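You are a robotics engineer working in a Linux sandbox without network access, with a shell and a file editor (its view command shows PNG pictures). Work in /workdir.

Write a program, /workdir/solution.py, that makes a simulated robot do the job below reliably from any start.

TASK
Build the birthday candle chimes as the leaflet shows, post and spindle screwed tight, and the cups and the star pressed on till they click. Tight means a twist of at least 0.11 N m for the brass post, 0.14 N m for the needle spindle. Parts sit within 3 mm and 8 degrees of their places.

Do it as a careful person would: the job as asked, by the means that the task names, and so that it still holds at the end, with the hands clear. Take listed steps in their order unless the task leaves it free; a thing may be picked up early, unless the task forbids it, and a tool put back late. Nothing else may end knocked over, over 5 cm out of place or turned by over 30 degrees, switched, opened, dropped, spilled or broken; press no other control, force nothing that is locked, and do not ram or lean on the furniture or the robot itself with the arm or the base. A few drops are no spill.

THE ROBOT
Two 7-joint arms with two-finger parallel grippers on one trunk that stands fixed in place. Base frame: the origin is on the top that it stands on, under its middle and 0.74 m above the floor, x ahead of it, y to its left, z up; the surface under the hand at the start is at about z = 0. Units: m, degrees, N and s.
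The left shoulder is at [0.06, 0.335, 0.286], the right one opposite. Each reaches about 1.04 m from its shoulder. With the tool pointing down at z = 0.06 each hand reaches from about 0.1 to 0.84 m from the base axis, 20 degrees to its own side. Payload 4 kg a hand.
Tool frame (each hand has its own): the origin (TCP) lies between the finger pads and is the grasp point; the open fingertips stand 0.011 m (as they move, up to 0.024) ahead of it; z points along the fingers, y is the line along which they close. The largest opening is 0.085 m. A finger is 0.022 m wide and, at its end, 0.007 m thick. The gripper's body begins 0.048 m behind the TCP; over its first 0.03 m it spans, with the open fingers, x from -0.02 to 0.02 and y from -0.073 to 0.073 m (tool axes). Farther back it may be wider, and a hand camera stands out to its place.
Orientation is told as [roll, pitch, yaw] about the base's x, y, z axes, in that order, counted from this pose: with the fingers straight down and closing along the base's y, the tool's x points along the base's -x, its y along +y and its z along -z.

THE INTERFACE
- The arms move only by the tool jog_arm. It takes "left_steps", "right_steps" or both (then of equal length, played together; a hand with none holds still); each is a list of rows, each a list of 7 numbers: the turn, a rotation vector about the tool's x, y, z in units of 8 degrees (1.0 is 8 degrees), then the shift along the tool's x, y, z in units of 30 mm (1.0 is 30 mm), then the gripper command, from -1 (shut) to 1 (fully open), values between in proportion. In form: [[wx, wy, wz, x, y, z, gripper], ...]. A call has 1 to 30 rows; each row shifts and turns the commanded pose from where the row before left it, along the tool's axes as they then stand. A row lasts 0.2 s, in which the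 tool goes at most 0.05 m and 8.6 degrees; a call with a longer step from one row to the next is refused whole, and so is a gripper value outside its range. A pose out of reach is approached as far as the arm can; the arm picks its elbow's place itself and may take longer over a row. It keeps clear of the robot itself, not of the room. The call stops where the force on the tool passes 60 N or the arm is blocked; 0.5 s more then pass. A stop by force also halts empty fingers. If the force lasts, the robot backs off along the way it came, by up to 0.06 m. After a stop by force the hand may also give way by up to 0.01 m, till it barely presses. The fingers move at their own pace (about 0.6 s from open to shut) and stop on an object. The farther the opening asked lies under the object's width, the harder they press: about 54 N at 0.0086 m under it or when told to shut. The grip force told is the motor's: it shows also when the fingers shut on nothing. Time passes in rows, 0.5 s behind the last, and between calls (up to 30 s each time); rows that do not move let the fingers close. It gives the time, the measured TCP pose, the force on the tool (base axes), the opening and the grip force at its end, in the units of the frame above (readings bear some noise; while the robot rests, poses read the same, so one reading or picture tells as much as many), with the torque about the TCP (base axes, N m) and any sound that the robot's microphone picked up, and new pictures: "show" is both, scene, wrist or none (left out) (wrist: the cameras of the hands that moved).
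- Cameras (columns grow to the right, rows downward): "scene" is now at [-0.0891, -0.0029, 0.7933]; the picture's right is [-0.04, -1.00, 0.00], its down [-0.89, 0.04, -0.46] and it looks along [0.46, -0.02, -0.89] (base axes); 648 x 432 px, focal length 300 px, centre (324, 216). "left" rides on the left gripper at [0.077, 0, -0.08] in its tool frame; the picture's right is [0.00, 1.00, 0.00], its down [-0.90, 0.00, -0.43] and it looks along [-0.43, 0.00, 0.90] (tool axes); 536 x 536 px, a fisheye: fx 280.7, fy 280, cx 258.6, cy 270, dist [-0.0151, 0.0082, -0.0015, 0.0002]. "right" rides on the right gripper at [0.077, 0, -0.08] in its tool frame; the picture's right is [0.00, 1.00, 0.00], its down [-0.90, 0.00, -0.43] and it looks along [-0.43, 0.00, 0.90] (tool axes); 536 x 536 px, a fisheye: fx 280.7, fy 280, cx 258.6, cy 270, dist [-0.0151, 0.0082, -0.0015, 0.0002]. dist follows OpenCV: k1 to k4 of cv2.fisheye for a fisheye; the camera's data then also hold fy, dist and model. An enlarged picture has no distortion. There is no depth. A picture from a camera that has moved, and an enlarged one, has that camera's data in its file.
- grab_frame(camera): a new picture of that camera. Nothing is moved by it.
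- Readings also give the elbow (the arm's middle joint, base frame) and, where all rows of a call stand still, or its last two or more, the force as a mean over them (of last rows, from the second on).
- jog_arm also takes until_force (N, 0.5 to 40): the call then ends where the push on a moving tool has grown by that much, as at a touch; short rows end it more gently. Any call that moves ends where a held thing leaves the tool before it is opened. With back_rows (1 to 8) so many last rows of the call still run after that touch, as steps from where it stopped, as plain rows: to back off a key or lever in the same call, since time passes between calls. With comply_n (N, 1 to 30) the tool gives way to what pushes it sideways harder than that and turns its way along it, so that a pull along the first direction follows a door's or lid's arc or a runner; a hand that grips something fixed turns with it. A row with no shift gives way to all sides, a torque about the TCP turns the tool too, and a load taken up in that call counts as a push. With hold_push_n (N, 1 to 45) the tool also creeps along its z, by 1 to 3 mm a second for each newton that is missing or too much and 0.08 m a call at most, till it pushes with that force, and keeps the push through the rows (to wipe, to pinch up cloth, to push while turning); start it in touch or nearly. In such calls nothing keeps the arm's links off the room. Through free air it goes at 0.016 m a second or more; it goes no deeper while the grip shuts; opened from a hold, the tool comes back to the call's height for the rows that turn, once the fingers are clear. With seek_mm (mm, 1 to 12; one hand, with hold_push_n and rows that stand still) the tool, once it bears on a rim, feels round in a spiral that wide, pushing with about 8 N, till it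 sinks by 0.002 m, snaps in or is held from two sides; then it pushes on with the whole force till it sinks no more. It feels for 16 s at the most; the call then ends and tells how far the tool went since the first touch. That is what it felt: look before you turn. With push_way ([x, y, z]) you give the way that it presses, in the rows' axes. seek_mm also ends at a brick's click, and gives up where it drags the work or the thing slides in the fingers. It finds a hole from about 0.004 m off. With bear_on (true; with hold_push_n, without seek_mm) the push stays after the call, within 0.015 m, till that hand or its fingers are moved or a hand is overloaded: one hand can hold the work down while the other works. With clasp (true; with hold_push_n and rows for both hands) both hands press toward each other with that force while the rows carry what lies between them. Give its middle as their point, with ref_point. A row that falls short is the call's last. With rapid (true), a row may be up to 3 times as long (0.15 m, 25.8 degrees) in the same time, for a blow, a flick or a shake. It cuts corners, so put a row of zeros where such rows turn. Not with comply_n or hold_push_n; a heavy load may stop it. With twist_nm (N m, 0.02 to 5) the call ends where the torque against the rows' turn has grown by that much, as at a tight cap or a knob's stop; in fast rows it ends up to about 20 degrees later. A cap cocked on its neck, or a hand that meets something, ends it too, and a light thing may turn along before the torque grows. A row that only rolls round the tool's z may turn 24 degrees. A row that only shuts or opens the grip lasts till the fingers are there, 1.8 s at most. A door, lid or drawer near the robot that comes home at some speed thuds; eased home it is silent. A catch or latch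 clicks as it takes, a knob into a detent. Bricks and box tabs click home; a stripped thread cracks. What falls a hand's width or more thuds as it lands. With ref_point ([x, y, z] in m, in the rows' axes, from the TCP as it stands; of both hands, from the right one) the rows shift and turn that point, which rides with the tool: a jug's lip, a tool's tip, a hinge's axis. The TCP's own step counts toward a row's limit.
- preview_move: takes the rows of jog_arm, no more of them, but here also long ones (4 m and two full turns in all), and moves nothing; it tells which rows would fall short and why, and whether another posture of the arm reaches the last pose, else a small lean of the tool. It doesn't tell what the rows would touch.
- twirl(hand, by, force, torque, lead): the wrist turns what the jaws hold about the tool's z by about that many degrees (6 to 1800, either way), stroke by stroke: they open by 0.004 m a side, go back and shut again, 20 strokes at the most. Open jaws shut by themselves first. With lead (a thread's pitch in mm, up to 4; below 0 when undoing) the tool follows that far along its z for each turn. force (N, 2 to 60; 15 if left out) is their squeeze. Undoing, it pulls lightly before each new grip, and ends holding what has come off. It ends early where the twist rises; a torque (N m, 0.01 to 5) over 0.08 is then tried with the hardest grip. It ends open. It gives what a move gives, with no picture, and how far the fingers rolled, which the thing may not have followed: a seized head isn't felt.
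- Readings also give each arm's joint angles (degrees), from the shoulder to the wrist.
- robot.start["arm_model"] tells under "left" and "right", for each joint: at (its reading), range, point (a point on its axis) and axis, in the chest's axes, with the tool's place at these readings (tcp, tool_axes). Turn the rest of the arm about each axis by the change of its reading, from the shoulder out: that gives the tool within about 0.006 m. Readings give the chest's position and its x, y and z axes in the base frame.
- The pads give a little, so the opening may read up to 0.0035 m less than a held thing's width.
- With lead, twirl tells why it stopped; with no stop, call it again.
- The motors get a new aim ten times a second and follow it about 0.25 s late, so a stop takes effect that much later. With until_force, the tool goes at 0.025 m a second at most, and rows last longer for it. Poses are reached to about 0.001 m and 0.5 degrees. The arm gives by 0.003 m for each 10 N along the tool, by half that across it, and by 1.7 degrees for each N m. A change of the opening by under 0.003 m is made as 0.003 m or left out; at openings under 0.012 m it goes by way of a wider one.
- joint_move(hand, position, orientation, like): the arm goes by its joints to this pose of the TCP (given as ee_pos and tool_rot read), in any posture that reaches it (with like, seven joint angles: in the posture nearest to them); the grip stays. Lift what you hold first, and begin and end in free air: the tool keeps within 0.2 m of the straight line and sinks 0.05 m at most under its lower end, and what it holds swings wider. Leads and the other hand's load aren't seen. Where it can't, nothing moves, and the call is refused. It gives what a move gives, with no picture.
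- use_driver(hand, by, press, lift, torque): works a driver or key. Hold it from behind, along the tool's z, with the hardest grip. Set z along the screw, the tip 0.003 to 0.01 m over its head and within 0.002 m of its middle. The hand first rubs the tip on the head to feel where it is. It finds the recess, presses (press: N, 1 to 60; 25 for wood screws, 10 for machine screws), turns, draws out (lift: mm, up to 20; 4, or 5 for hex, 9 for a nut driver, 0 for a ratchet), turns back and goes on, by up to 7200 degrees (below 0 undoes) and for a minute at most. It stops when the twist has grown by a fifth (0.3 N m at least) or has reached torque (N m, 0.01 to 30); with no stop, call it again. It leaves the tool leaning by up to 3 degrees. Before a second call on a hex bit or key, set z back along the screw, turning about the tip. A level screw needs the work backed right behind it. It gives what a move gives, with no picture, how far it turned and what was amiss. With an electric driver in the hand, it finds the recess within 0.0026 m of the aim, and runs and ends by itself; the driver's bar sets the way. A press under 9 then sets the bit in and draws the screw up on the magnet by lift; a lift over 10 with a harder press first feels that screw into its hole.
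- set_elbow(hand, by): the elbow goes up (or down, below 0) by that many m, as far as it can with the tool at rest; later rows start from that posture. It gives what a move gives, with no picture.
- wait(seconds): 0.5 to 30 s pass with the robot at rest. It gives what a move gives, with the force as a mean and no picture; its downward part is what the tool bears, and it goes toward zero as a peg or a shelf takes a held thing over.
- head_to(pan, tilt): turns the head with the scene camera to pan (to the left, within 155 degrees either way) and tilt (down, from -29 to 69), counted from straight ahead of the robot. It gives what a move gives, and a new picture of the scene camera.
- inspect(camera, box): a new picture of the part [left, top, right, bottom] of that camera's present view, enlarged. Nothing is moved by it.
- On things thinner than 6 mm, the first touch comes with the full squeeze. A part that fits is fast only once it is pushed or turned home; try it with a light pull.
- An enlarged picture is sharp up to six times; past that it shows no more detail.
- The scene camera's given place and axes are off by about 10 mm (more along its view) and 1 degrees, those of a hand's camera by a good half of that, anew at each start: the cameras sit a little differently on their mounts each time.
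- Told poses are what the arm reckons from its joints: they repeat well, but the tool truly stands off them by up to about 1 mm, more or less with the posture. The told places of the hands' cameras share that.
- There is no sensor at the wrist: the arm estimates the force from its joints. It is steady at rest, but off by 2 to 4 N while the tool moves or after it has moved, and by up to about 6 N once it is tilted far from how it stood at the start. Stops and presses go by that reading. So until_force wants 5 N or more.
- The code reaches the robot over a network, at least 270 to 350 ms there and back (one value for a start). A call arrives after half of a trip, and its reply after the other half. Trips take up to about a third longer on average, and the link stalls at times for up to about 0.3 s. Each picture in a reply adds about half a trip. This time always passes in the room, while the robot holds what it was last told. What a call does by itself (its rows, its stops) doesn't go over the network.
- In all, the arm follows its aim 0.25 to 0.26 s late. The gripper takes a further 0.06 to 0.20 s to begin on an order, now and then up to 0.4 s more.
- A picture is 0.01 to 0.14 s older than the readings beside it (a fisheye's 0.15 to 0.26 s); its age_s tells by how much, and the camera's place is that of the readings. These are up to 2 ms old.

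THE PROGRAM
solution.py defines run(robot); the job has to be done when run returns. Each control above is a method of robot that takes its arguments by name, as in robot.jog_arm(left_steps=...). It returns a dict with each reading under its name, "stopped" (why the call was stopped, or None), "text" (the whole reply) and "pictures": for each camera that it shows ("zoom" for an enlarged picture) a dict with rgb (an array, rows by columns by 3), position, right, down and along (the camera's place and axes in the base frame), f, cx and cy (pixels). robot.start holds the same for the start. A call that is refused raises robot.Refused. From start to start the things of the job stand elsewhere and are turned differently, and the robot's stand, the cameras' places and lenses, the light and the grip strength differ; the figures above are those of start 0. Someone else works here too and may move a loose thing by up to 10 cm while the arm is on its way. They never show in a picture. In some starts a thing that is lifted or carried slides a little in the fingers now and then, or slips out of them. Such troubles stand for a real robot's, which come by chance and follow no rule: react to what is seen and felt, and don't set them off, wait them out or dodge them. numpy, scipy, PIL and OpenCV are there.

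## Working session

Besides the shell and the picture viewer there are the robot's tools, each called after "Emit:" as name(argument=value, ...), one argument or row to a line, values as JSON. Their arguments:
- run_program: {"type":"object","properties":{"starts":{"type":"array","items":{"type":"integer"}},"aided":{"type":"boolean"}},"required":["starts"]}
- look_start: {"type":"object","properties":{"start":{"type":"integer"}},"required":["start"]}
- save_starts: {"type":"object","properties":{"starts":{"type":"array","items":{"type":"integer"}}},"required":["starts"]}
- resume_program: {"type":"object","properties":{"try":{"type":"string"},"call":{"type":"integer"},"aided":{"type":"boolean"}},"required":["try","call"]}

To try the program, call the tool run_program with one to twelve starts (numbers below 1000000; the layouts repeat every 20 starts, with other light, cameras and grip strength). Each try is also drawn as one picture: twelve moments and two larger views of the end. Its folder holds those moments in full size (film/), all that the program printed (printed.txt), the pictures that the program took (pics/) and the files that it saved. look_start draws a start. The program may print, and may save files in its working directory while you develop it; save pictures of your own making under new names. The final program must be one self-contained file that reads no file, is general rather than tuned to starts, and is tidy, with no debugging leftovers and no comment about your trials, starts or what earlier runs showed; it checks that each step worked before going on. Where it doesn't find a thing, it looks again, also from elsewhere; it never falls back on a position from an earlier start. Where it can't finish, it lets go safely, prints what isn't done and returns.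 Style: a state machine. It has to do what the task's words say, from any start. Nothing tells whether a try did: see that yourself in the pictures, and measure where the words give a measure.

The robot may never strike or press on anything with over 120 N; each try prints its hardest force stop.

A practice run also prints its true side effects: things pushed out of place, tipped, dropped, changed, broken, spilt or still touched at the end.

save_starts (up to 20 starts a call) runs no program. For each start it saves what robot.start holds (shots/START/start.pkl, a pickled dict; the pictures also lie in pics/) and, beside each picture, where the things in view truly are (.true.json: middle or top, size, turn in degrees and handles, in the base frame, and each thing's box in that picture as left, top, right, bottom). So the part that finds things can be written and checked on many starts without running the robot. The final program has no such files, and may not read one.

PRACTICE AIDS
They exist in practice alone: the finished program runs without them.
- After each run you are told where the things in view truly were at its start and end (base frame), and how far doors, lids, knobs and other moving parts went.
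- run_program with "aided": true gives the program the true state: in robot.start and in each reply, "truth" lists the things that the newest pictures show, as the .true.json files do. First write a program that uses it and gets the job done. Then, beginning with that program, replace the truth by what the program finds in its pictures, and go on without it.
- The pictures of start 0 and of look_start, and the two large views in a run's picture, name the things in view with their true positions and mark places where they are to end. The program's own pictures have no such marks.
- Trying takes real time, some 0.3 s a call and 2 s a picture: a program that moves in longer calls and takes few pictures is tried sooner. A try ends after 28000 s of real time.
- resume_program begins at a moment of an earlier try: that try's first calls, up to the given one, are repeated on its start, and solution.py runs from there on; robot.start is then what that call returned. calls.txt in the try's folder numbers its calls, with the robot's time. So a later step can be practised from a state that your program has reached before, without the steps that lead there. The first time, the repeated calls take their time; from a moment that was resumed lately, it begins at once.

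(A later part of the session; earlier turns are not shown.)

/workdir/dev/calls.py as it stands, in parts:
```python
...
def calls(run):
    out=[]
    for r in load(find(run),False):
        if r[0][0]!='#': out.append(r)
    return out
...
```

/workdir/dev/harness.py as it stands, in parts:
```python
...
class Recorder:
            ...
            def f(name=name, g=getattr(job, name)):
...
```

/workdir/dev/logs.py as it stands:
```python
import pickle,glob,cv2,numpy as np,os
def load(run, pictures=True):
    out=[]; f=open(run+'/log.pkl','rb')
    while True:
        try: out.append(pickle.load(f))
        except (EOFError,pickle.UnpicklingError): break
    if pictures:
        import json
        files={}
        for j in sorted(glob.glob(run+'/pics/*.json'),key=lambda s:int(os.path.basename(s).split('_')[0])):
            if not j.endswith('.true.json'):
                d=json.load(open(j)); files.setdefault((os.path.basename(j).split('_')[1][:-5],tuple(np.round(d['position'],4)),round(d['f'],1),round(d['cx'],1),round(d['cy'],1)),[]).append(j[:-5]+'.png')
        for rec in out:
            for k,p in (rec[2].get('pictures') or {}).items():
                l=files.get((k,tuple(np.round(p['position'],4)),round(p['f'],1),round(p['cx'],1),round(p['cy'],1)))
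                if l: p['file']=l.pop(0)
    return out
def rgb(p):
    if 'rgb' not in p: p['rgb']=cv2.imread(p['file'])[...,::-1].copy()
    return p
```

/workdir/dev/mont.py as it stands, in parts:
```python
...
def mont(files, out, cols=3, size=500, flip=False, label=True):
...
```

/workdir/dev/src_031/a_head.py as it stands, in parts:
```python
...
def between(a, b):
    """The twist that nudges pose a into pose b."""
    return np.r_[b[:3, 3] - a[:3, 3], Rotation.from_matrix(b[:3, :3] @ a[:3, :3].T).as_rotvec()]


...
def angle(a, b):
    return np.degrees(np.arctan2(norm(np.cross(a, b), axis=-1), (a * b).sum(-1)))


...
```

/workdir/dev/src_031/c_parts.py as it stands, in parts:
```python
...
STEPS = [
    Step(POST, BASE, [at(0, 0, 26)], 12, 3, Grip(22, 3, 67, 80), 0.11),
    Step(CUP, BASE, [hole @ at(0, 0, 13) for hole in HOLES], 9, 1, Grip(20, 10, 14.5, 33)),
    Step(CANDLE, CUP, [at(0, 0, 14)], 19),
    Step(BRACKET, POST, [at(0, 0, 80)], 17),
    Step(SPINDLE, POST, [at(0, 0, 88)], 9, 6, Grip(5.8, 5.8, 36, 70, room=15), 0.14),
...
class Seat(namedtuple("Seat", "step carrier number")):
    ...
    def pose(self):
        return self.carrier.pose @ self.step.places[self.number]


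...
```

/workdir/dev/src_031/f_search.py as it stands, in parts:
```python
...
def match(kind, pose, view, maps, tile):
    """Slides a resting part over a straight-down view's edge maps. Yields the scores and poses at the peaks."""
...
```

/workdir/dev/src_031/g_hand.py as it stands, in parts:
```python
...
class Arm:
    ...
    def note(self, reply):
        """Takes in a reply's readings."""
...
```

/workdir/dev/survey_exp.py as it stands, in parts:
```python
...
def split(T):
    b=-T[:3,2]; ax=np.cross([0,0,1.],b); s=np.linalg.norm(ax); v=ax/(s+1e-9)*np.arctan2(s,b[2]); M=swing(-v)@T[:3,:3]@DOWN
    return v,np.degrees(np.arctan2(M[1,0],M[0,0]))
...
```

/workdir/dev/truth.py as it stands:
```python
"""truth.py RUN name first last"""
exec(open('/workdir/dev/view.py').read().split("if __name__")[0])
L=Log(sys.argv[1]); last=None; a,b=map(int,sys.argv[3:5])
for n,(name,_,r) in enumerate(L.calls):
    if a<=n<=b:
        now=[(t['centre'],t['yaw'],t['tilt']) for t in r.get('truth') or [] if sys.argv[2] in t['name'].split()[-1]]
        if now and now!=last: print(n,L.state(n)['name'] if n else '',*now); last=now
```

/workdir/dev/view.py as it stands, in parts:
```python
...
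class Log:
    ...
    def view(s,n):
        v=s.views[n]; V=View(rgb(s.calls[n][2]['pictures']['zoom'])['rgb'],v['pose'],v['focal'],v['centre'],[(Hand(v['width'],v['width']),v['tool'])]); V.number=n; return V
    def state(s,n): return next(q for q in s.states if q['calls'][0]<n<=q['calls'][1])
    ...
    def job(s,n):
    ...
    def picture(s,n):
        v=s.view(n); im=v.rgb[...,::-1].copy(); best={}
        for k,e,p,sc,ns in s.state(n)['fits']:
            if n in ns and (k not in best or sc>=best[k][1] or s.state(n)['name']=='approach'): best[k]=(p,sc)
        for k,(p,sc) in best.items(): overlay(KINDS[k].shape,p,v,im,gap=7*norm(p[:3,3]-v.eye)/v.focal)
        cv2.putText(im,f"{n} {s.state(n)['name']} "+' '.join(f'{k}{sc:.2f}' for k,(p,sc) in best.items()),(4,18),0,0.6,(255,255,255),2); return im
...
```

```bash
cd /workdir; python3 dev/calls.py 031_start93 450 462 t | cut -c1-600; python3 dev/truth.py 031_start93 bracket 450 470
```

```text
450 inspect l 
     1.57 times; it has an f, cx and cy of its own
451 jog_arm l 1r d=[0.1 -0.0 10.8] w=[0.0 -0.0 0.0] g16.0  t759 p=[261.8 47.6 164.6] r=[0.3 -0.4 77.9] F=[-0.8 0.0 -1.3] Tz=0.09 w22.0/32
     
452 inspect l 
     1.29 times; it has an f, cx and cy of its own
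453 inspect l 
     2.64 times; it has an f, cx and cy of its own
454 jog_arm l 2r d=[-7.3 -3.9 12.4] w=[0.7 0.3 0.5] g16.0  t761 p=[268.1 53.8 152.1] r=[-0.4 0.1 77.5] F=[0.8 -1.4 -0.9] Tz=0.21 w22.0/32
     
455 jog_arm l 1r d=[0.0 1.0 -0.1] w=[0.0 -0.2 0.1] g16.0  t762 p=[266.9 54.0 153.0] r=[-0.4 0.1 77.4] F=[0.9 -1.5 -0.8] Tz=0.2 w22.0/31
     
456 jog_arm l 17r d=[-0.0 -0.1 24.8] w=[0.0 -0.2 -0.0] g16.0 {until_force: 6} t764 p=[267.3 53.8 150.4] r=[-0.4 0.1 77.4] F=[0.4 -0.8 1.0] Tz=0.19 w22.0/32 STOP stopped in row 4 (left hand): the force on the tool changed by as much
     stopped in row 4 (left hand): the force on the tool changed by as much as was asked; the commanded pose now lies on the row's line, as far along as the tool got
457 jog_arm l 5r d=[0.0 0.0 0.0] w=[0.0 0.0 0.0] g16.0 {hold_push_n: 8 seek_mm: 3} t771 p=[268.9 62.1 130.4] r=[-0.1 -0.6 77.3] F=[1.1 0.4 1.6] Tz=0.21 w22.0/33 STOP stopped in row 5 (left hand): it sank and bears again or is held from
     the left tool went since the first touch: [0.0016, 0.0084, -0.0201] | stopped in row 5 (left hand): it sank and bears again, or is held from two sides; the commanded pose is now the measured one
458 jog_arm l 1r d=[0.0 0.0 0.0] w=[0.0 0.0 0.0] g31.0  t773 p=[268.9 62.1 130.3] r=[-0.1 -0.6 77.3] F=[1.1 -0.1 0.5] Tz=0.21 w31.2/0
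     
459 jog_arm l 3r d=[0.0 0.0 -35.0] w=[-0.0 -0.0 -0.0] g31.0  t774 p=[269.0 61.8 165.8] r=[-0.1 -0.6 77.3] F=[0.8 -0.3 -0.4] Tz=0.06 w31.2/0
     
460 inspect l 
     1.75 times; it has an f, cx and cy of its own
461 preview l 5r d=[18.5 -8.0 -116.7] w=[5.2 -33.9 17.2] g31.0 every row is in reach
     every row is in reach
462 jog_arm l 9r d=[17.9 -8.4 -117.3] w=[5.2 -33.9 17.2] g31.0  t778 p=[266.7 36.5 274.5] r=[-0.2 -35.1 60.2] F=[-1.2 0.0 -0.6] Tz=0.13 w31.2/0
     
450 carry ([0.263, 0.048, 0.166], -102.0, 0)
451 insert ([0.262, 0.048, 0.154], -102.0, 0)
453 insert ([0.262, 0.048, 0.155], -102.0, 0)
454 insert ([0.268, 0.054, 0.142], -102.0, 1)
455 insert ([0.267, 0.054, 0.143], -102.0, 1)
456 insert ([0.267, 0.054, 0.14], -102.0, 1)
457 insert ([0.272, 0.073, 0.114], -105.0, 64)
458 insert ([0.276, 0.084, 0.077], -107.0, 73)
```

```bash
cd /workdir; cat > dev/seeks.py <<'E'
exec(open('/workdir/dev/view.py').read().split("if __name__")[0])
for d in sorted(sum((glob.glob(f'/workdir/runs/{a}_*') for a in sys.argv[1:]),[])):
    run=os.path.basename(d); L=Log(run)
    for s in L.states:
        if s['name']!='insert' or not s['fits']: continue
        name=s['fits'][0][0]
        for n in range(s['calls'][0]+1,s['calls'][1]+1):
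            _,a,r=L.calls[n]
            if 'seek_mm' in a:
                h='left' if 'left_steps' in a else 'right'; r0=L.calls[n-1][2]
                d=(np.array(r[h+'_ee_pos'])-r0[h+'_ee_pos'])*1e3
                txt=' | '.join(l for l in r.get('text','').split('\n') if not re.match(r'(left|right|chest|head|time)',l))
                if name!='spindle' or norm(d[:2])>1.5: print(run[:3]+run[9:],n,name,np.round(d,1),'dt %.0f'%(r['time']-r0['time']),txt[:150])
E
OMP_NUM_THREADS=1 python3 dev/seeks.py 029 031 | cut -c1-230
```

```text
02980 302 cup [-0.5 -0.4 -0.6] dt 8 the left tool went since the first touch: [-0.0006, -0.0005, -0.0001] | stopped in row 5 (left hand): it sank and bears again, or is held from two sid
02980 308 cup [-1.2 -2.2 -6.6] dt 8 the left tool went since the first touch: [-0.0009, -0.0017, -0.0007] | stopped in row 5 (left hand): it sank and bears again, or is held from two sid
02981 306 cup [-0.9 -1.9 -5.6] dt 12 the right tool went since the first touch: [-0.0012, -0.0019, -0.0003] | stopped in row 5 (right hand): it sank and bears again, or is held from two s
02982 207 cup [-0.3  0.6 -1.7] dt 18 the left tool went since the first touch: [-0.0003, 0.001, -0.0014]
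02983 492 spindle [ 3.2  0.6 -0.7] dt 17 the right tool went since the first touch: [0.0032, 0.0005, -0.0006]
02984 561 bell [-0.4  0.8 -6.9] dt 10 the left tool went since the first touch: [-0.0004, 0.0008, -0.0069] | stopped in row 5 (left hand): it sank and bears again, or is held from two side
02984 591 bell [  3.4   0.3 -16.7] dt 19 the left tool went since the first touch: [0.0032, 0.0002, -0.0029]
02987 164 cup [ 0.9  0.6 -1. ] dt 17 the right tool went since the first touch: [0.0009, 0.0004, -0.0008]
02987 212 cup [1.1 1.  0.4] dt 7 the right tool went since the first touch: [0.0004, 0.0009, 0.0002] | stopped in row 5 (right hand): it sank and bears again, or is held from two side
02987 219 cup [-0.4  1.5 -0.9] dt 7 the right tool went since the first touch: [-0.0008, 0.0012, -0.0003] | stopped in row 5 (right hand): it sank and bears again, or is held from two si
02988 340 cup [-1.6 -0.9 -5.9] dt 6 the left tool went since the first touch: [-0.001, -0.0007, -0.0002] | stopped in row 5 (left hand): it sank and bears again, or is held from two side
02988 508 spindle [ 2.3 -1.1 -0.9] dt 17 the right tool went since the first touch: [0.002, -0.0012, -0.0008]
02991 688 bell [  0.5   1.1 -26. ] dt 10 the left tool went since the first touch: [-0.0003, 0.0014, -0.0015] | stopped in row 5 (left hand): it sank and bears again, or is held from two side
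031110 168 cup [ 0.  -3.5 -0.8] dt 17 the right tool went since the first touch: [-0.0001, -0.0035, -0.0011]
031110 175 cup [ 1.8 -3.1 -0.9] dt 17 the right tool went since the first touch: [0.0017, -0.0029, -0.0008]
031110 182 cup [-0.5 -3.3 -1. ] dt 17 the right tool went since the first touch: [-0.0005, -0.0033, -0.001]
031110 189 cup [-0.3 -2.9 -0.3] dt 18 the right tool went since the first touch: [-0.0002, -0.003, -0.0004]
03190 497 spindle [-0.2 -1.8 -0.8] dt 18 the right tool went since the first touch: [-0.0002, -0.0016, -0.0007]
03192 203 cup [-0.8 -1.1 -4.3] dt 10 the right tool went since the first touch: [-0.0006, -0.0008, 0.0001] | stopped in row 5 (right hand): it sank and bears again, or is held from two si
03193 391 candle [ 1.2  0.9 -4.2] dt 17 the left tool went since the first touch: [0.0012, 0.0014, -0.0043]
03193 457 bracket [  1.6   8.3 -20. ] dt 8 the left tool went since the first touch: [0.0016, 0.0084, -0.0201] | stopped in row 5 (left hand): it sank and bears again, or is held from two sides
03195 254 cup [0.3 1.3 0.4] dt 8 the left tool went since the first touch: [0.0003, 0.0011, 0.0003] | stopped in row 5 (left hand): it sank and bears again, or is held from two sides;
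03195 261 cup [ 0.6  0.5 -6.9] dt 3 the left tool went since the first touch: [0.0003, 0.0004, -0.0058] | stopped in row 5 (left hand): it sank and bears again, or is held from two sides
03196 497 spindle [-1.8 -1.  79.8] dt 18 the right tool went since the first touch: [-0.0018, -0.0008, 0.0798]
03196 504 spindle [-3.2 -0.6 -3.2] dt 10 the right tool went since the first touch: [-0.0033, -0.0004, -0.003] | stopped in row 5 (right hand): it sank and bears again, or is held from two si
```

```bash
cd /workdir; python3 dev/calls.py 031_start96 488 506 | cut -c1-260; echo; python3 dev/calls.py 031_start110 160 192 | cut -c1-230; grep -n " cup " runs/031_start110/trace.txt | head -30 | cut -c1-170
```

```text
488 jog_arm r 7r d=[-8.4 0.2 5.0] w=[0.0 0.1 0.0] g15.0 {until_force: 6} t847 p=[285.2 28.3 140.8] r=[-0.6 56.3 -23.1] F=[1.1 -2.2 2.9] Tz=-0.25 w21.5/37 STOP stopped in row 6 (right hand): the force on the tool changed by as muc
489 jog_arm r 5r d=[0.0 0.0 0.0] w=[0.0 0.0 0.0] g15.0 {hold_push_n: 8 seek_mm: 3} t855 p=[285.2 28.0 140.5] r=[-1.4 56.7 -25.5] F=[0.1 -2.5 1.8] Tz=-0.27 w21.5/38 STOP stopped in row 5 (right hand): it sank and bears again or is held fro
490 jog_arm r 2r d=[12.9 -0.2 -8.5] w=[-0.0 0.0 0.0] g15.0  t856 p=[285.0 27.8 151.4] r=[-1.5 56.0 -25.5] F=[1.6 -1.6 -16.6] Tz=-0.07 w21.5/37
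491 jog_arm r 1r d=[3.7 0.2 -2.6] w=[-0.1 0.7 -0.0] g15.0  t857 p=[285.3 28.0 159.9] r=[-1.3 57.4 -25.4] F=[1.7 -1.5 -15.9] Tz=-0.23 w21.5/38
492 inspect r 
493 inspect r 
494 jog_arm r 3r d=[-9.0 0.3 14.3] w=[-0.0 -2.5 -0.0] g15.0  t861 p=[279.7 31.1 145.2] r=[-1.2 55.1 -25.4] F=[0.8 -3.6 -15.6] Tz=-0.34 w21.5/38
495 jog_arm r 1r d=[-0.2 -0.4 0.9] w=[0.1 -0.2 -0.1] g15.0  t862 p=[278.9 31.6 144.8] r=[-1.2 54.6 -25.3] F=[1.5 -3.0 -16.7] Tz=-0.26 w21.5/37
496 jog_arm r 7r d=[-8.6 -0.4 5.7] w=[-0.0 0.3 -0.0] g15.0 {until_force: 6} t864 p=[280.0 30.9 143.0] r=[-1.2 54.7 -25.3] F=[1.6 -2.0 -14.4] Tz=-0.18 w21.5/37 STOP stopped in row 4 (right hand): the force on the tool changed by as muc
497 jog_arm r 5r d=[0.0 0.0 0.0] w=[0.0 0.0 0.0] g15.0 {hold_push_n: 8 seek_mm: 3} t881 p=[278.2 29.9 222.8] r=[-1.2 55.1 -24.1] F=[2.1 -2.0 1.2] Tz=-0.19 w21.5/38
498 jog_arm r 5r d=[-54.6 0.8 38.1] w=[-0.0 -0.0 -0.0] g15.0  t883 p=[278.6 30.0 157.0] r=[-0.8 54.6 -24.3] F=[1.5 -1.8 0.7] Tz=-0.08 w21.5/37
499 inspect r 
500 inspect r 
501 jog_arm r 2r d=[-13.0 1.8 2.8] w=[0.1 -1.1 0.1] g15.0  t886 p=[283.8 28.8 144.7] r=[-1.0 53.6 -24.4] F=[0.8 -2.6 3.2] Tz=-0.23 w21.5/38
502 jog_arm r 1r d=[0.0 0.7 -0.1] w=[-0.1 -0.1 0.0] g15.0  t887 p=[285.6 30.1 144.9] r=[-1.0 53.6 -24.4] F=[0.0 -2.4 2.1] Tz=-0.29 w21.5/37
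503 jog_arm r 7r d=[-7.5 -1.1 6.9] w=[-0.1 -0.1 0.0] g15.0 {until_force: 6} t888 p=[285.1 29.9 144.8] r=[-1.0 53.6 -24.4] F=[0.6 -3.0 1.5] Tz=-0.3 w21.5/37 STOP stopped in row 4 (right hand): the force on the tool changed by as muc
504 jog_arm r 5r d=[0.0 0.0 0.0] w=[0.0 0.0 0.0] g15.0 {hold_push_n: 8 seek_mm: 3} t898 p=[281.9 29.3 141.6] r=[-0.8 53.8 -24.6] F=[1.9 -1.7 2.6] Tz=-0.39 w21.5/37 STOP stopped in row 5 (right hand): it sank and bears again or is held fro
505 wait r {seconds: 1} t900 p=[281.9 29.3 141.6] r=[-0.8 53.8 -24.6] F=[1.5 -1.4 2.7] Tz=-0.39 w21.5/38
506 jog_arm r 4r d=[24.2 -0.2 -17.7] w=[0.0 0.0 -0.0] g15.0  t902 p=[281.5 28.9 171.9] r=[-0.7 53.8 -24.5] F=[1.5 -2.5 0.6] Tz=-0.23 w21.5/38

160 jog_arm r 14r d=[-127.2 27.2 -106.5] w=[-0.2 -0.3 -59.6] g14.0  t284 p=[280.6 -56.4 177.4] r=[0.0 -0.3 173.9] F=[1.6 -0.8 -1.6] Tz=0.06 w19.9/37
161 inspect r 
162 jog_arm r 7r d=[0.5 0.0 101.3] w=[-0.0 -0.0 -0.0] g14.0  t286 p=[281.0 -56.8 75.7] r=[0.0 -0.3 173.8] F=[1.0 1.5 -0.7] Tz=0.01 w19.9/37
163 inspect r 
164 inspect r 
165 jog_arm r 2r d=[-2.4 -0.8 11.4] w=[0.2 0.3 -0.0] g14.0  t289 p=[279.0 -56.0 64.4] r=[-0.3 0.3 173.9] F=[1.2 0.2 -0.1] Tz=0.11 w19.9/37
166 jog_arm r 1r d=[-0.3 -0.2 0.1] w=[-0.1 -0.3 0.1] g14.0  t290 p=[279.1 -55.4 64.8] r=[0.0 -0.3 173.7] F=[1.2 0.0 -0.6] Tz=0.01 w19.9/37
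167 jog_arm r 11r d=[-0.3 0.4 15.5] w=[0.2 0.3 -0.1] g14.0 {until_force: 6} t292 p=[278.8 -55.5 62.7] r=[0.1 -0.3 173.8] F=[1.1 -0.1 0.1] Tz=0.01 w19.9/37 STOP stopped in row 4 (right hand): the force on the tool changed by as muc
168 jog_arm r 5r d=[0.0 0.0 0.0] w=[0.0 0.0 0.0] g14.0 {hold_push_n: 8 seek_mm: 3} t309 p=[278.8 -59.0 61.9] r=[-0.6 0.2 172.6] F=[4.6 0.7 6.2] Tz=0.19 w19.9/37
169 jog_arm r 1r d=[0.1 -0.2 -14.4] w=[-0.0 -0.0 0.0] g14.0  t310 p=[276.5 -59.4 73.1] r=[-0.2 0.2 173.8] F=[-0.2 1.2 -0.8] Tz=0.12 w19.9/37
170 jog_arm r 1r d=[2.3 -0.7 -3.2] w=[0.4 0.0 1.2] g14.0  t311 p=[278.8 -59.7 75.7] r=[-0.7 0.2 172.7] F=[1.9 0.6 -0.7] Tz=0.11 w19.9/37
171 inspect r 
172 inspect r 
173 jog_arm r 2r d=[-1.2 -3.7 12.1] w=[-0.6 -0.4 0.0] g14.0  t314 p=[277.9 -55.8 64.0] r=[-0.3 -0.4 172.8] F=[1.4 -0.4 -1.3] Tz=0.14 w19.9/37
174 jog_arm r 11r d=[0.2 -0.0 15.3] w=[-0.2 0.2 0.1] g14.0 {until_force: 6} t316 p=[278.3 -55.0 61.6] r=[0.1 -0.5 172.8] F=[0.6 1.1 0.7] Tz=0.19 w19.9/37 STOP stopped in row 5 (right hand): the force on the tool changed by as muc
175 jog_arm r 5r d=[0.0 0.0 0.0] w=[0.0 0.0 0.0] g14.0 {hold_push_n: 8 seek_mm: 3} t333 p=[280.1 -58.1 60.7] r=[-0.3 -0.1 173.0] F=[3.1 2.7 9.1] Tz=0.06 w19.9/37
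176 jog_arm r 1r d=[-0.0 -0.1 -14.9] w=[0.0 -0.0 -0.0] g14.0  t334 p=[276.7 -59.5 72.3] r=[-0.1 -0.1 172.5] F=[1.9 -0.4 -2.2] Tz=0.02 w19.9/36
177 jog_arm r 1r d=[3.2 -1.8 -3.3] w=[0.2 -0.0 -0.5] g14.0  t335 p=[280.0 -58.3 75.9] r=[0.0 -0.2 173.0] F=[2.7 0.7 0.1] Tz=0.05 w19.9/38
178 inspect r 
179 inspect r 
180 jog_arm r 2r d=[0.4 -2.2 12.8] w=[-0.0 -0.1 0.0] g14.0  t338 p=[280.8 -56.3 62.9] r=[0.0 -0.2 173.0] F=[3.4 0.5 -0.2] Tz=0.21 w19.9/37
181 jog_arm r 10r d=[-0.1 -0.1 14.8] w=[-0.0 -0.1 0.0] g14.0 {until_force: 6} t339 p=[280.9 -56.0 60.9] r=[0.0 -0.2 173.0] F=[2.4 -1.0 1.2] Tz=0.21 w19.9/38 STOP stopped in row 3 (right hand): the force on the tool changed by as m
182 jog_arm r 5r d=[0.0 0.0 0.0] w=[0.0 0.0 0.0] g14.0 {hold_push_n: 8 seek_mm: 3} t356 p=[280.4 -59.3 59.9] r=[-0.5 -0.2 172.3] F=[6.0 -1.0 5.8] Tz=0.08 w19.9/38
183 jog_arm r 1r d=[-0.1 -0.1 -15.0] w=[-0.0 -0.0 -0.0] g14.0  t358 p=[278.0 -60.1 71.5] r=[0.0 -0.3 173.3] F=[-0.5 -0.6 -1.3] Tz=0.04 w19.9/37
184 jog_arm r 1r d=[2.3 -1.1 -3.4] w=[0.5 0.1 1.0] g14.0  t359 p=[280.7 -59.3 74.6] r=[-0.6 -0.2 172.3] F=[1.8 -2.5 -2.1] Tz=0.02 w19.9/37
185 inspect r 
186 inspect r 
187 jog_arm r 2r d=[-3.9 -3.0 12.6] w=[-0.5 -0.3 0.0] g14.0  t361 p=[277.1 -55.9 62.4] r=[-0.2 -0.8 172.3] F=[1.3 -0.7 -0.7] Tz=0.04 w19.9/37
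188 jog_arm r 11r d=[0.3 -0.2 15.3] w=[-0.1 0.3 0.0] g14.0 {until_force: 6} t363 p=[277.2 -56.4 59.8] r=[-0.2 -0.8 172.3] F=[1.2 -0.7 1.2] Tz=0.07 w19.9/37 STOP stopped in row 4 (right hand): the force on the tool changed by as mu
189 jog_arm r 5r d=[0.0 0.0 0.0] w=[0.0 0.0 0.0] g14.0 {hold_push_n: 8 seek_mm: 3} t380 p=[276.9 -59.3 59.5] r=[-0.4 -0.3 171.2] F=[4.8 1.6 6.8] Tz=0.0 w19.9/37
190 wait r {seconds: 1} t382 p=[276.9 -59.3 59.5] r=[-0.4 -0.3 171.2] F=[4.8 1.5 6.6] Tz=0.01 w19.9/37
191 jog_arm r 4r d=[-0.2 -0.2 -30.0] w=[-0.0 0.0 -0.0] g14.0  t384 p=[275.2 -60.7 86.1] r=[0.1 -0.4 172.2] F=[3.3 -0.3 -1.2] Tz=-0.02 w19.9/38
192 preview r 10r d=[120.3 3.7 28.4] w=[0.2 -0.0 13.1] g14.0 every row is in reach
15:  257 #144 r choose   cup      cpu 0.0  -> FIND
16:  257 #144 r find     cup      cpu 1.0 cup0.27 cup0.74 cup0.74 cup0.74 cup0.73 cup0.73 cup0.73 -> PLAN
17:  263 #149 r plan     cup      cpu 2.2 cost 0.3 -> APPROACH
18:  263 #151 r approach cup      cpu 0.6 cup0.78 cup0.76 cup0.53 cup0.82 -> PICK
19:  272 #155 r pick     cup      cpu 0.0  -> CARRY
20:  280 #158 r carry    cup      cpu 0.2 bas0.67 -> INSERT
21:  284 #161 r insert   cup      cpu 2.0 cup0.82 cup0.82 bas0.67 cup0.81 cup0.82 cup0.82 bas0.67 -> TROUBLE the cup does not go in
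22:  380 #189 r recover  cup      cpu 0.0  -> SET_DOWN
23:  384 #191 r set_down cup      cpu 2.3  -> REVIEW
24:  396 #196 r review   cup      cpu 1.5 bas0.91 bas0.83 bas0.82 bas0.82 bas0.82 bas0.82 bas0.91 -> CHOOSE
25:  401 #199 r choose   cup      cpu 0.0  -> FIND
26:  401 #199 r find     cup      cpu 2.9 cup0.23 cup0.71 cup0.23 cup0.23 cup0.68 cup0.64 cup0.65 -> PLAN
27:  406 #205 r plan     cup      cpu 3.2 cost 0.1 -> APPROACH
28:  406 #207 r approach cup      cpu 0.9 cup0.70 cup0.69 cup0.55 cup0.82 -> PICK
29:  419 #211 r pick     cup      cpu 0.0  -> CARRY
30:  427 #214 r carry    cup      cpu 0.2 bas0.75 -> INSERT
31:  430 #217 r insert   cup      cpu 0.4 cup0.82 cup0.83 cup0.83 bas0.76 -> CHECK
32:  442 #225 r check    cup      cpu 0.1 cup0.78 -> CHOOSE
33:  442 #226 r choose   cup      cpu 0.0  -> PRESS
34:  442 #226 r press    cup      cpu 0.3 cup0.77 -> CHOOSE
35:  463 #240 r choose   cup      cpu 0.0  -> FIND
36:  463 #240 r find     cup      cpu 1.3 cup0.55 cup0.74 cup0.73 cup0.73 cup0.73 cup0.73 cup0.73 -> PLAN
37:  469 #245 r plan     cup      cpu 2.1 cost 1.2 -> APPROACH
38:  469 #247 r approach cup      cpu 0.8 cup0.70 cup0.70 cup0.65 cup0.88 -> PICK
39:  482 #251 r pick     cup      cpu 0.0  -> CARRY
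40:  490 #254 r carry    cup      cpu 0.4 bas0.75 -> INSERT
41:  494 #257 r insert   cup      cpu 0.5 cup0.86 cup0.87 cup0.87 bas0.87 -> CHECK
42:  505 #264 r check    cup      cpu 0.2 cup0.85 -> CHOOSE
43:  505 #265 r choose   cup      cpu 0.0  -> PRESS
44:  505 #265 r press    cup      cpu 0.3 cup0.78 -> CHOOSE
```

```bash
cd /workdir; for s in 92 96 98; do echo == $s; ls runs/031_start$s; tail -4 runs/031_start$s/trace.txt | cut -c1-170; tail -2 runs/031_start$s/calls.txt | cut -c1-200; done; python3 dev/truth.py 031_start96 spindle 478 510;  python3 dev/truth.py 031_start96 base 400 510; python3 dev/truth.py 031_start96 post 400 510; python3 dev/calls.py 031_start96 480 488 | cut -c1-200;  python3 dev/truth.py 031_start110 base 0 200 | tail -22
```

```text
== 92
log.pkl
pics
printed.txt
solution.py
trace.txt
 1196 #660 l plan     star     cpu 1.2 cost 4.7 -> APPROACH
 1204 #664 l approach star     cpu 0.7 sta0.68 sta0.68 sta0.48 sta0.80 -> PICK
 1216 #669 l pick     star     cpu 0.0  -> CARRY
 1224 #672 l carry    star     cpu 0.4 bas0.67 -> INSERT
== 96
log.pkl
pics
printed.txt
solution.py
trace.txt
  984 #541 r insert   spindle  cpu 0.4 spi0.72 spi0.61 spi0.72 pos0.72 -> CHECK
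 1014 #551 r check    spindle  cpu 0.1 spi0.69 -> CHOOSE
 1014 #552 r choose   spindle  cpu 0.0  -> SCREW
 1014 #552 r screw    spindle  cpu 0.7 spi0.74 -> TIGHTEN
== 98
log.pkl
pics
printed.txt
solution.py
trace.txt
 1158 #648 l approach star     cpu 0.9 sta0.58 sta0.58 sta0.28 sta0.80 -> PICK
 1173 #652 l pick     star     cpu 0.0  -> SET_DOWN
 1181 #655 l set_down star     cpu 0.8  -> TROUBLE the star has left the fingers
 1197 #660 l recover  star     cpu 0.0  -> REVIEW
478 insert ([0.269, 0.038, 0.182], -10.0, 0)
480 insert ([0.267, 0.038, 0.168], -10.0, 2)
481 insert ([0.268, 0.038, 0.164], -10.0, 0)
482 insert ([0.268, 0.038, 0.164], -11.0, 0)
483 insert ([0.268, 0.038, 0.18], -11.0, 0)
484 insert ([0.268, 0.038, 0.179], -11.0, 0)
486 insert ([0.269, 0.036, 0.167], -11.0, 2)
487 insert ([0.268, 0.036, 0.167], -11.0, 2)
488 insert ([0.269, 0.035, 0.164], -11.0, 0)
489 insert ([0.269, 0.035, 0.164], -12.0, 0)
490 insert ([0.269, 0.035, 0.175], -12.0, 0)
491 insert ([0.27, 0.035, 0.183], -12.0, 1)
493 insert ([0.27, 0.035, 0.184], -12.0, 1)
494 insert ([0.263, 0.039, 0.168], -13.0, 1)
495 insert ([0.262, 0.039, 0.168], -13.0, 2)
496 insert ([0.264, 0.038, 0.166], -13.0, 1)
497 insert ([0.262, 0.037, 0.246], -12.0, 0)
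498 insert ([0.262, 0.037, 0.18], -12.0, 0)
500 insert ([0.262, 0.037, 0.179], -12.0, 0)
501 insert ([0.268, 0.036, 0.167], -12.0, 1)
502 insert ([0.269, 0.037, 0.167], -12.0, 1)
503 insert ([0.269, 0.037, 0.167], -12.0, 2)
504 insert ([0.266, 0.037, 0.164], -13.0, 0)
505 recover ([0.266, 0.036, 0.164], -13.0, 0)
506 recover ([0.266, 0.036, 0.194], -12.0, 0)
508 set_down ([0.415, 0.094, 0.174], -114.0, 98)
509 set_down ([0.418, 0.094, 0.026], -112.0, 98)
510 set_down ([0.417, 0.095, 0.008], -115.0, 97)
400 insert ([0.268, 0.038, 0.019], 84.0, 0)
483 insert ([0.269, 0.035, 0.019], 84.0, 0)
490 insert ([0.269, 0.034, 0.03], 84.0, 0)
491 insert ([0.267, 0.036, 0.038], 84.0, 1)
494 insert ([0.266, 0.037, 0.023], 83.0, 1)
495 insert ([0.266, 0.037, 0.023], 83.0, 2)
496 insert ([0.266, 0.037, 0.021], 83.0, 1)
497 insert ([0.266, 0.037, 0.019], 83.0, 0)
506 recover ([0.267, 0.034, 0.019], 83.0, 0)
400 insert ([0.268, 0.038, 0.075], -81.0, 0)
483 insert ([0.269, 0.035, 0.075], -81.0, 0)
490 insert ([0.269, 0.035, 0.085], -81.0, 0)
491 insert ([0.268, 0.036, 0.094], -81.0, 1)
494 insert ([0.265, 0.038, 0.079], -82.0, 1)
495 insert ([0.265, 0.038, 0.078], -82.0, 2)
496 insert ([0.265, 0.037, 0.076], -82.0, 1)
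497 insert ([0.266, 0.037, 0.075], -82.0, 0)
506 recover ([0.267, 0.034, 0.075], -83.0, 0)
480 jog_arm r 2r d=[-11.1 -0.4 8.1] w=[0.0 -2.0 0.0] g15.0  t831 p=[284.1 30.8 144.8] r=[-0.3 57.7 -21.7] F=[1.7 -2.6 0.5] Tz=-0.16 w21.5/37
481 jog_arm r 8r d=[-9.2 0.3 6.0] w=[-0.0 0.0 -0.0] g15.0 {until_force: 6} t833 p=[284.9 30.7 140.6] r=[-0.2 57.7 -21.7] F=[1.6 -2.7 3.0] Tz=-0.23 w21.5/37 STOP stopped in row 6 (right hand): the forc
482 jog_arm r 5r d=[0.0 0.0 0.0] w=[0.0 0.0 0.0] g15.0 {hold_push_n: 8 seek_mm: 3} t840 p=[284.9 30.4 140.3] r=[-0.5 58.2 -23.0] F=[1.5 -3.4 3.1] Tz=-0.29 w21.5/37 STOP stopped in row 5 (right hand): 
483 jog_arm r 2r d=[13.0 -0.1 -8.1] w=[-0.0 0.0 0.0] g15.0  t842 p=[284.8 31.0 155.8] r=[-0.5 58.3 -23.0] F=[2.6 -3.7 1.7] Tz=-0.3 w21.5/38
484 inspect r 
485 inspect r 
486 jog_arm r 2r d=[-10.9 -2.0 4.7] w=[0.0 -2.0 0.1] g15.0  t844 p=[286.1 28.5 143.7] r=[-0.6 56.2 -23.0] F=[0.5 -2.9 0.8] Tz=-0.3 w21.5/37
487 jog_arm r 1r d=[0.5 -0.2 0.1] w=[-0.1 0.1 0.1] g15.0  t845 p=[285.2 28.5 143.8] r=[-0.6 56.2 -23.1] F=[1.5 -1.9 1.3] Tz=-0.13 w21.5/37
488 jog_arm r 7r d=[-8.4 0.2 5.0] w=[0.0 0.1 0.0] g15.0 {until_force: 6} t847 p=[285.2 28.3 140.8] r=[-0.6 56.3 -23.1] F=[1.1 -2.2 2.9] Tz=-0.25 w21.5/37 STOP stopped in row 6 (right hand): the force 
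0  ([0.239, -0.099, 0.019], -94.0, 0)
90 insert ([0.24, -0.099, 0.019], -94.0, 0)
102 screw ([0.238, -0.099, 0.019], -95.0, 0)
112 screw ([0.237, -0.1, 0.019], -95.0, 0)
117 screw ([0.237, -0.098, 0.019], -101.0, 0)tail: cannot open 'runs/031_start92/calls.txt' for reading: No such file or directory
tail: cannot open 'runs/031_start96/calls.txt' for reading: No such file or directory
tail: cannot open 'runs/031_start98/calls.txt' for reading: No such file or directory
```

```bash
cd /workdir; ls -l --time-style=full-iso runs/031_*/trace.txt | awk '{print $7,$9}'; cat > dev/heights.py <<'E'
"""heights.py kind RUN...: estimated against true height of the held part after each attempt"""
exec(open('/workdir/dev/view.py').read().split("if __name__")[0])
want=sys.argv[1]; TRUE=dict(post=75,cup=30,candle=71,bracket=123,spindle=158,bell=124,wheel=175,star=238)
for d in sorted(sum((glob.glob(f'/workdir/runs/{a}_*') for a in sys.argv[2:]),[])):
    run=os.path.basename(d); L=Log(run)
    for k,s in enumerate(L.states):
        if s['name']!='insert' or not s['fits'] or s['fits'][0][0]!=want: continue
        step=next(st for st in STEPS if st.kind.name==want); job=L.job(s['calls'][0]+1); h=job.arm.side; held0=job.arm.held
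        ns=list(dict.fromkeys(f[4][0] for f in s['fits'] if f[0]==want))
        for n in ns:
            F=[f for f in s['fits'] if f[0]==want and f[4][0]==n]; odds=[0,-0.06,-0.1] if len(F)==3 else [0,-0.08]
            p=max(zip(odds,F),key=lambda o:o[0]+o[1][3])[1][2]; held=inv(L.views[n]['tool'])@p
            C=[f for f in s['fits'] if f[0]==step.carrier.name and f[4][0]==n+1]; c=max(C,key=lambda f:f[3])
            seatz=(c[2]@step.places[job.seat.number])[2,3]
            m=next(m for m in range(n,n+12) if 'until_force' in L.calls[m][1]); m0=m
            if 'seek_mm' in L.calls[m+1][1]: m+=1
            r=L.calls[m][2]; job.arm.load=None; job.arm.note(r); tool=job.arm.pose
            est=((tool@held)[2,3]-seatz)*1e3; est0=((tool@held0)[2,3]-job.seat.pose[2,3])*1e3
            tr=[t for t in r.get('truth') or [] if want in t['name'].split()[-1]]; t=min(tr,key=lambda t:norm(np.array(t['centre'])-tool[:3,3])) if tr else None
            dz=(r[h+'_ee_pos'][2]-L.calls[m0][2][h+'_ee_pos'][2])*1e3
            print(run[:3]+run[9:],m,'lean %2.0f'%angle(tool[:3,2],-Z),'est %.1f by grasp %.1f'%(est,est0),'true',t and (round(t['centre'][2]*1e3-TRUE[want]),t['tilt']),'seek' if m>m0 else '','sank %.1f'%-dz,'stop' if r['stopped'] else 'no stop','Fz %.0f'%r[h+'_contact_force'][2],'LAST' if n==ns[-1] else 'again')
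E
OMP_NUM_THREADS=1 python3 dev/heights.py spindle 029 031
```

```text
11:37:26.065690819 runs/031_start104/trace.txt
11:51:45.441652226 runs/031_start110/trace.txt
11:33:28.613701483 runs/031_start85/trace.txt
11:43:53.469673421 runs/031_start90/trace.txt
11:23:34.157728179 runs/031_start92/trace.txt
11:44:16.309672396 runs/031_start93/trace.txt
11:39:32.601685137 runs/031_start94/trace.txt
11:35:10.817696893 runs/031_start95/trace.txt
11:22:03.793732238 runs/031_start96/trace.txt
11:47:57.393662467 runs/031_start97/trace.txt
11:23:08.618628147 runs/031_start98/trace.txt
11:39:34.865685035 runs/031_start99/trace.txt
02980 481 lean 62 est 5.0 by grasp 4.4 true (6, 0) seek sank 0.9 no stop Fz 10 LAST
02981 487 lean 60 est 5.4 by grasp 5.5 true (6, 0) seek sank 0.9 no stop Fz 9 LAST
02982 513 lean 63 est 5.3 by grasp 5.6 true (6, 0) seek sank 2.0 no stop Fz 10 LAST
02983 492 lean 61 est 5.9 by grasp 5.9 true (6, 0) seek sank 0.7 no stop Fz 8 LAST
02984 455 lean 63 est 6.5 by grasp 9.0 true (6, 0) seek sank -0.0 stop Fz 0 LAST
02985 514 lean 59 est 6.0 by grasp 5.5 true (6, 0) seek sank 0.3 stop Fz 2 LAST
02986 578 lean 60 est 6.2 by grasp 6.1 true (6, 0) seek sank 0.1 stop Fz 2 LAST
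02987 468 lean 58 est 7.3 by grasp 6.8 true (6, 0) seek sank 0.5 stop Fz 1 LAST
02988 508 lean 59 est 6.1 by grasp 5.0 true (6, 0) seek sank 0.9 no stop Fz 5 LAST
02989 517 lean 60 est 6.2 by grasp 5.8 true (6, 0) seek sank 0.2 stop Fz -1 LAST
02990 492 lean 62 est 5.9 by grasp 5.9 true (6, 0) seek sank 0.9 no stop Fz 11 LAST
02991 536 lean 52 est 6.4 by grasp 5.2 true (6, 0) seek sank 0.9 no stop Fz -4 LAST
031104 460 lean 61 est 5.4 by grasp 5.9 true (6, 0) seek sank 0.3 no stop Fz 8 LAST
031110 564 lean 62 est 6.4 by grasp 6.6 true (6, 0) seek sank 0.5 stop Fz -2 LAST
03185 463 lean 59 est 6.0 by grasp 5.3 true (6, 0) seek sank 0.7 no stop Fz -0 LAST
03190 497 lean 61 est 6.1 by grasp 6.1 true (6, 0) seek sank 0.8 no stop Fz 12 LAST
03192 469 lean 59 est 7.5 by grasp 6.7 true (6, 0) seek sank 0.5 no stop Fz 10 LAST
03194 467 lean 44 est 6.9 by grasp 6.5 true (6, 0) seek sank 0.2 stop Fz 1 LAST
03195 470 lean 61 est 5.8 by grasp 6.2 true (6, 0) seek sank 1.2 no stop Fz 9 LAST
03196 482 lean 58 est 8.6 by grasp 5.6 true (6, 0) seek sank 0.3 stop Fz 3 again
03196 489 lean 57 est 8.6 by grasp 5.4 true (6, 0) seek sank 0.3 stop Fz 2 again
03196 497 lean 55 est 90.3 by grasp 87.2 true (88, 0) seek sank -79.8 no stop Fz 1 again
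03196 504 lean 54 est 8.9 by grasp 5.7 true (6, 0) seek sank 3.2 stop Fz 3 LAST
03196 548 lean 61 est 5.6 by grasp 5.2 true (6, 0) seek sank 1.2 no stop Fz 3 LAST
03197 507 lean 65 est 6.5 by grasp 8.9 true (6, 0) seek sank 0.3 stop Fz 0 LAST
03198 462 lean 59 est 6.1 by grasp 5.2 true (6, 0) seek sank 1.5 no stop Fz 8 LAST
03199 497 lean 59 est 5.8 by grasp 4.8 true (6, 0) seek sank 0.9 no stop Fz 7 LAST
```

```bash
cd /workdir; grep "insert   spindle" runs/031_start96/trace.txt | cut -c1-200; cat > /tmp/t96.py <<'E'
exec(open('/workdir/dev/view.py').read().split("if __name__")[0])
L=Log('031_start96'); s=L.state(482)
for k,e,p,sc,ns in s['fits']:
    if k=='spindle': 
        tool=L.views[ns[0]]['tool']; tw=between(inv(tool)@e,inv(tool)@p); print(ns,round(sc,2),'tool mm',np.round(tw[:3]*1e3,1),'deg',np.round(np.degrees(tw[3:]),1),'world',np.round((p-e)[:3,3]*1e3,1))
ns=[n for n in L.views if 476<=n<=486]
L2=Log('031_start110'); ns2=[163,164,172,187]
mont([L.picture(n) for n in ns[:2]]+[L2.picture(n) for n in ns2],'/tmp/v96.png',3,500)
E
OMP_NUM_THREADS=1 python3 /tmp/t96.py; python3 dev/truth.py 031_start110 cup 160 192 | cut -c1-200
```

```text
  826 #476 r insert   spindle  cpu 1.2 spi0.78 spi0.78 pos0.57 spi0.79 spi0.77 spi0.77 pos0.65 -> TROUBLE the spindle does not go in
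  984 #541 r insert   spindle  cpu 0.4 spi0.72 spi0.61 spi0.72 pos0.72 -> CHECK
[478] 0.74 tool mm [ 0.8 -0.1 -0.1] deg [-0.1  3.6 -0.2] world [-0.3  0.1  0.8]
[478] 0.8 tool mm [ 2.1 -0.1 -2.4] deg [ 0.3  2.2 -0.4] world [ 0.9 -0.4  3. ]
[478] 0.78 tool mm [ 3.3 -0.1 -3.7] deg [-0.1  2.  -0.1] world [ 1.4 -0.7  4.7]
[484] 0.79 tool mm [0.2 0.  0.1] deg [-0.2  1.4 -0.3] world [-0.2  0.1  0.1]
[484] 0.79 tool mm [ 1.1  0.  -1.1] deg [-0.1  0.9 -0.3] world [ 0.3 -0.1  1.5]
[484] 0.78 tool mm [ 1.2  0.  -1.2] deg [-0.2  1.  -0.3] world [ 0.4 -0.1  1.7]
[492] 0.78 tool mm [ 0.2 -0.   0.1] deg [-0.1  1.5 -0.1] world [-0.2  0.1  0.1]
[492] 0.78 tool mm [ 1.1 -0.  -1.1] deg [-0.   1.  -0.1] world [ 0.3 -0.2  1.5]
[492] 0.78 tool mm [ 1.2 -0.  -1.2] deg [-0.1  1.  -0.1] world [ 0.3 -0.2  1.6]
[499] 0.79 tool mm [ 0.  -0.   0.2] deg [0.  1.3 0. ] world [-0.1  0.1 -0.1]
[499] 0.77 tool mm [ 1.  -0.  -1.1] deg [ 0.1  0.8 -0. ] world [ 0.2 -0.1  1.5]
[499] 0.77 tool mm [ 1.1 -0.  -1.1] deg [0.  0.8 0. ] world [ 0.3 -0.1  1.5]
160 carry ([0.381, 0.063, 0.017], 151.0, 0) ([0.117, 0.095, 0.017], -23.0, 0) ([0.28, -0.056, 0.153], 103.0, 1) ([0.212, 0.338, 0.017], -138.0, 0)
162 insert ([0.381, 0.063, 0.017], 151.0, 0) ([0.117, 0.095, 0.017], -23.0, 0) ([0.28, -0.056, 0.051], 103.0, 1) ([0.212, 0.338, 0.017], -138.0, 0)
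163 insert ([0.381, 0.063, 0.017], 151.0, 0) ([0.117, 0.095, 0.017], -23.0, 0) ([0.28, -0.056, 0.052], 103.0, 1) ([0.212, 0.338, 0.017], -138.0, 0)
165 insert ([0.381, 0.063, 0.017], 151.0, 0) ([0.117, 0.095, 0.017], -23.0, 0) ([0.278, -0.055, 0.04], 103.0, 0) ([0.212, 0.338, 0.017], -138.0, 0)
166 insert ([0.381, 0.063, 0.017], 151.0, 0) ([0.117, 0.095, 0.017], -23.0, 0) ([0.279, -0.055, 0.04], 103.0, 1) ([0.212, 0.338, 0.017], -138.0, 0)
167 insert ([0.381, 0.063, 0.017], 151.0, 0) ([0.117, 0.095, 0.017], -23.0, 0) ([0.278, -0.055, 0.039], 103.0, 1) ([0.212, 0.338, 0.017], -138.0, 0)
168 insert ([0.381, 0.063, 0.017], 151.0, 0) ([0.117, 0.095, 0.017], -23.0, 0) ([0.278, -0.058, 0.039], 101.0, 1) ([0.212, 0.338, 0.017], -138.0, 0)
169 insert ([0.381, 0.063, 0.017], 151.0, 0) ([0.117, 0.095, 0.017], -23.0, 0) ([0.276, -0.058, 0.05], 102.0, 0) ([0.212, 0.338, 0.017], -138.0, 0)
170 insert ([0.381, 0.063, 0.017], 151.0, 0) ([0.117, 0.095, 0.017], -23.0, 0) ([0.278, -0.059, 0.053], 101.0, 1) ([0.212, 0.338, 0.017], -138.0, 0)
173 insert ([0.381, 0.063, 0.017], 151.0, 0) ([0.117, 0.095, 0.017], -23.0, 0) ([0.277, -0.055, 0.041], 101.0, 1) ([0.212, 0.338, 0.017], -138.0, 0)
174 insert ([0.381, 0.063, 0.017], 151.0, 0) ([0.117, 0.095, 0.017], -23.0, 0) ([0.278, -0.054, 0.039], 101.0, 0) ([0.212, 0.338, 0.017], -138.0, 0)
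175 insert ([0.381, 0.063, 0.017], 151.0, 0) ([0.117, 0.095, 0.017], -23.0, 0) ([0.279, -0.057, 0.039], 101.0, 0) ([0.212, 0.338, 0.017], -138.0, 0)
176 insert ([0.381, 0.063, 0.017], 151.0, 0) ([0.117, 0.095, 0.017], -23.0, 0) ([0.276, -0.059, 0.05], 101.0, 0) ([0.212, 0.338, 0.017], -138.0, 0)
177 insert ([0.381, 0.063, 0.017], 151.0, 0) ([0.117, 0.095, 0.017], -23.0, 0) ([0.279, -0.057, 0.053], 101.0, 0) ([0.212, 0.338, 0.017], -138.0, 0)
179 insert ([0.381, 0.063, 0.017], 151.0, 0) ([0.117, 0.095, 0.017], -23.0, 0) ([0.279, -0.058, 0.053], 101.0, 0) ([0.212, 0.338, 0.017], -138.0, 0)
180 insert ([0.381, 0.063, 0.017], 151.0, 0) ([0.117, 0.095, 0.017], -23.0, 0) ([0.28, -0.055, 0.04], 101.0, 0) ([0.212, 0.338, 0.017], -138.0, 0)
181 insert ([0.381, 0.063, 0.017], 151.0, 0) ([0.117, 0.095, 0.017], -23.0, 0) ([0.28, -0.055, 0.039], 101.0, 0) ([0.212, 0.338, 0.017], -138.0, 0)
182 insert ([0.381, 0.063, 0.017], 151.0, 0) ([0.117, 0.095, 0.017], -23.0, 0) ([0.28, -0.058, 0.039], 100.0, 1) ([0.212, 0.338, 0.017], -138.0, 0)
183 insert ([0.381, 0.063, 0.017], 151.0, 0) ([0.117, 0.095, 0.017], -23.0, 0) ([0.277, -0.059, 0.05], 101.0, 0) ([0.212, 0.338, 0.017], -138.0, 0)
184 insert ([0.381, 0.063, 0.017], 151.0, 0) ([0.117, 0.095, 0.017], -23.0, 0) ([0.28, -0.058, 0.053], 100.0, 1) ([0.212, 0.338, 0.017], -138.0, 0)
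187 insert ([0.381, 0.063, 0.017], 151.0, 0) ([0.117, 0.095, 0.017], -23.0, 0) ([0.276, -0.055, 0.041], 100.0, 1) ([0.212, 0.338, 0.017], -138.0, 0)
188 insert ([0.381, 0.063, 0.017], 151.0, 0) ([0.117, 0.095, 0.017], -23.0, 0) ([0.276, -0.055, 0.039], 100.0, 0) ([0.212, 0.338, 0.017], -138.0, 0)
189 insert ([0.381, 0.063, 0.017], 151.0, 0) ([0.117, 0.095, 0.017], -23.0, 0) ([0.276, -0.058, 0.039], 98.0, 1) ([0.212, 0.338, 0.017], -138.0, 0)
191 recover ([0.381, 0.063, 0.017], 151.0, 0) ([0.117, 0.095, 0.017], -23.0, 0) ([0.274, -0.06, 0.065], 99.0, 0) ([0.212, 0.338, 0.017], -138.0, 0)Traceback (most recent call last):
  File "/tmp/t96.py", line 8, in <module>
    mont([L.picture(n) for n in ns[:2]]+[L2.picture(n) for n in ns2],'/tmp/v96.png',3,500)
                                         ~~~~~~~~~~^^^
  File "<string>", line 31, in picture
  File "<string>", line 14, in view
KeyError: 187
```

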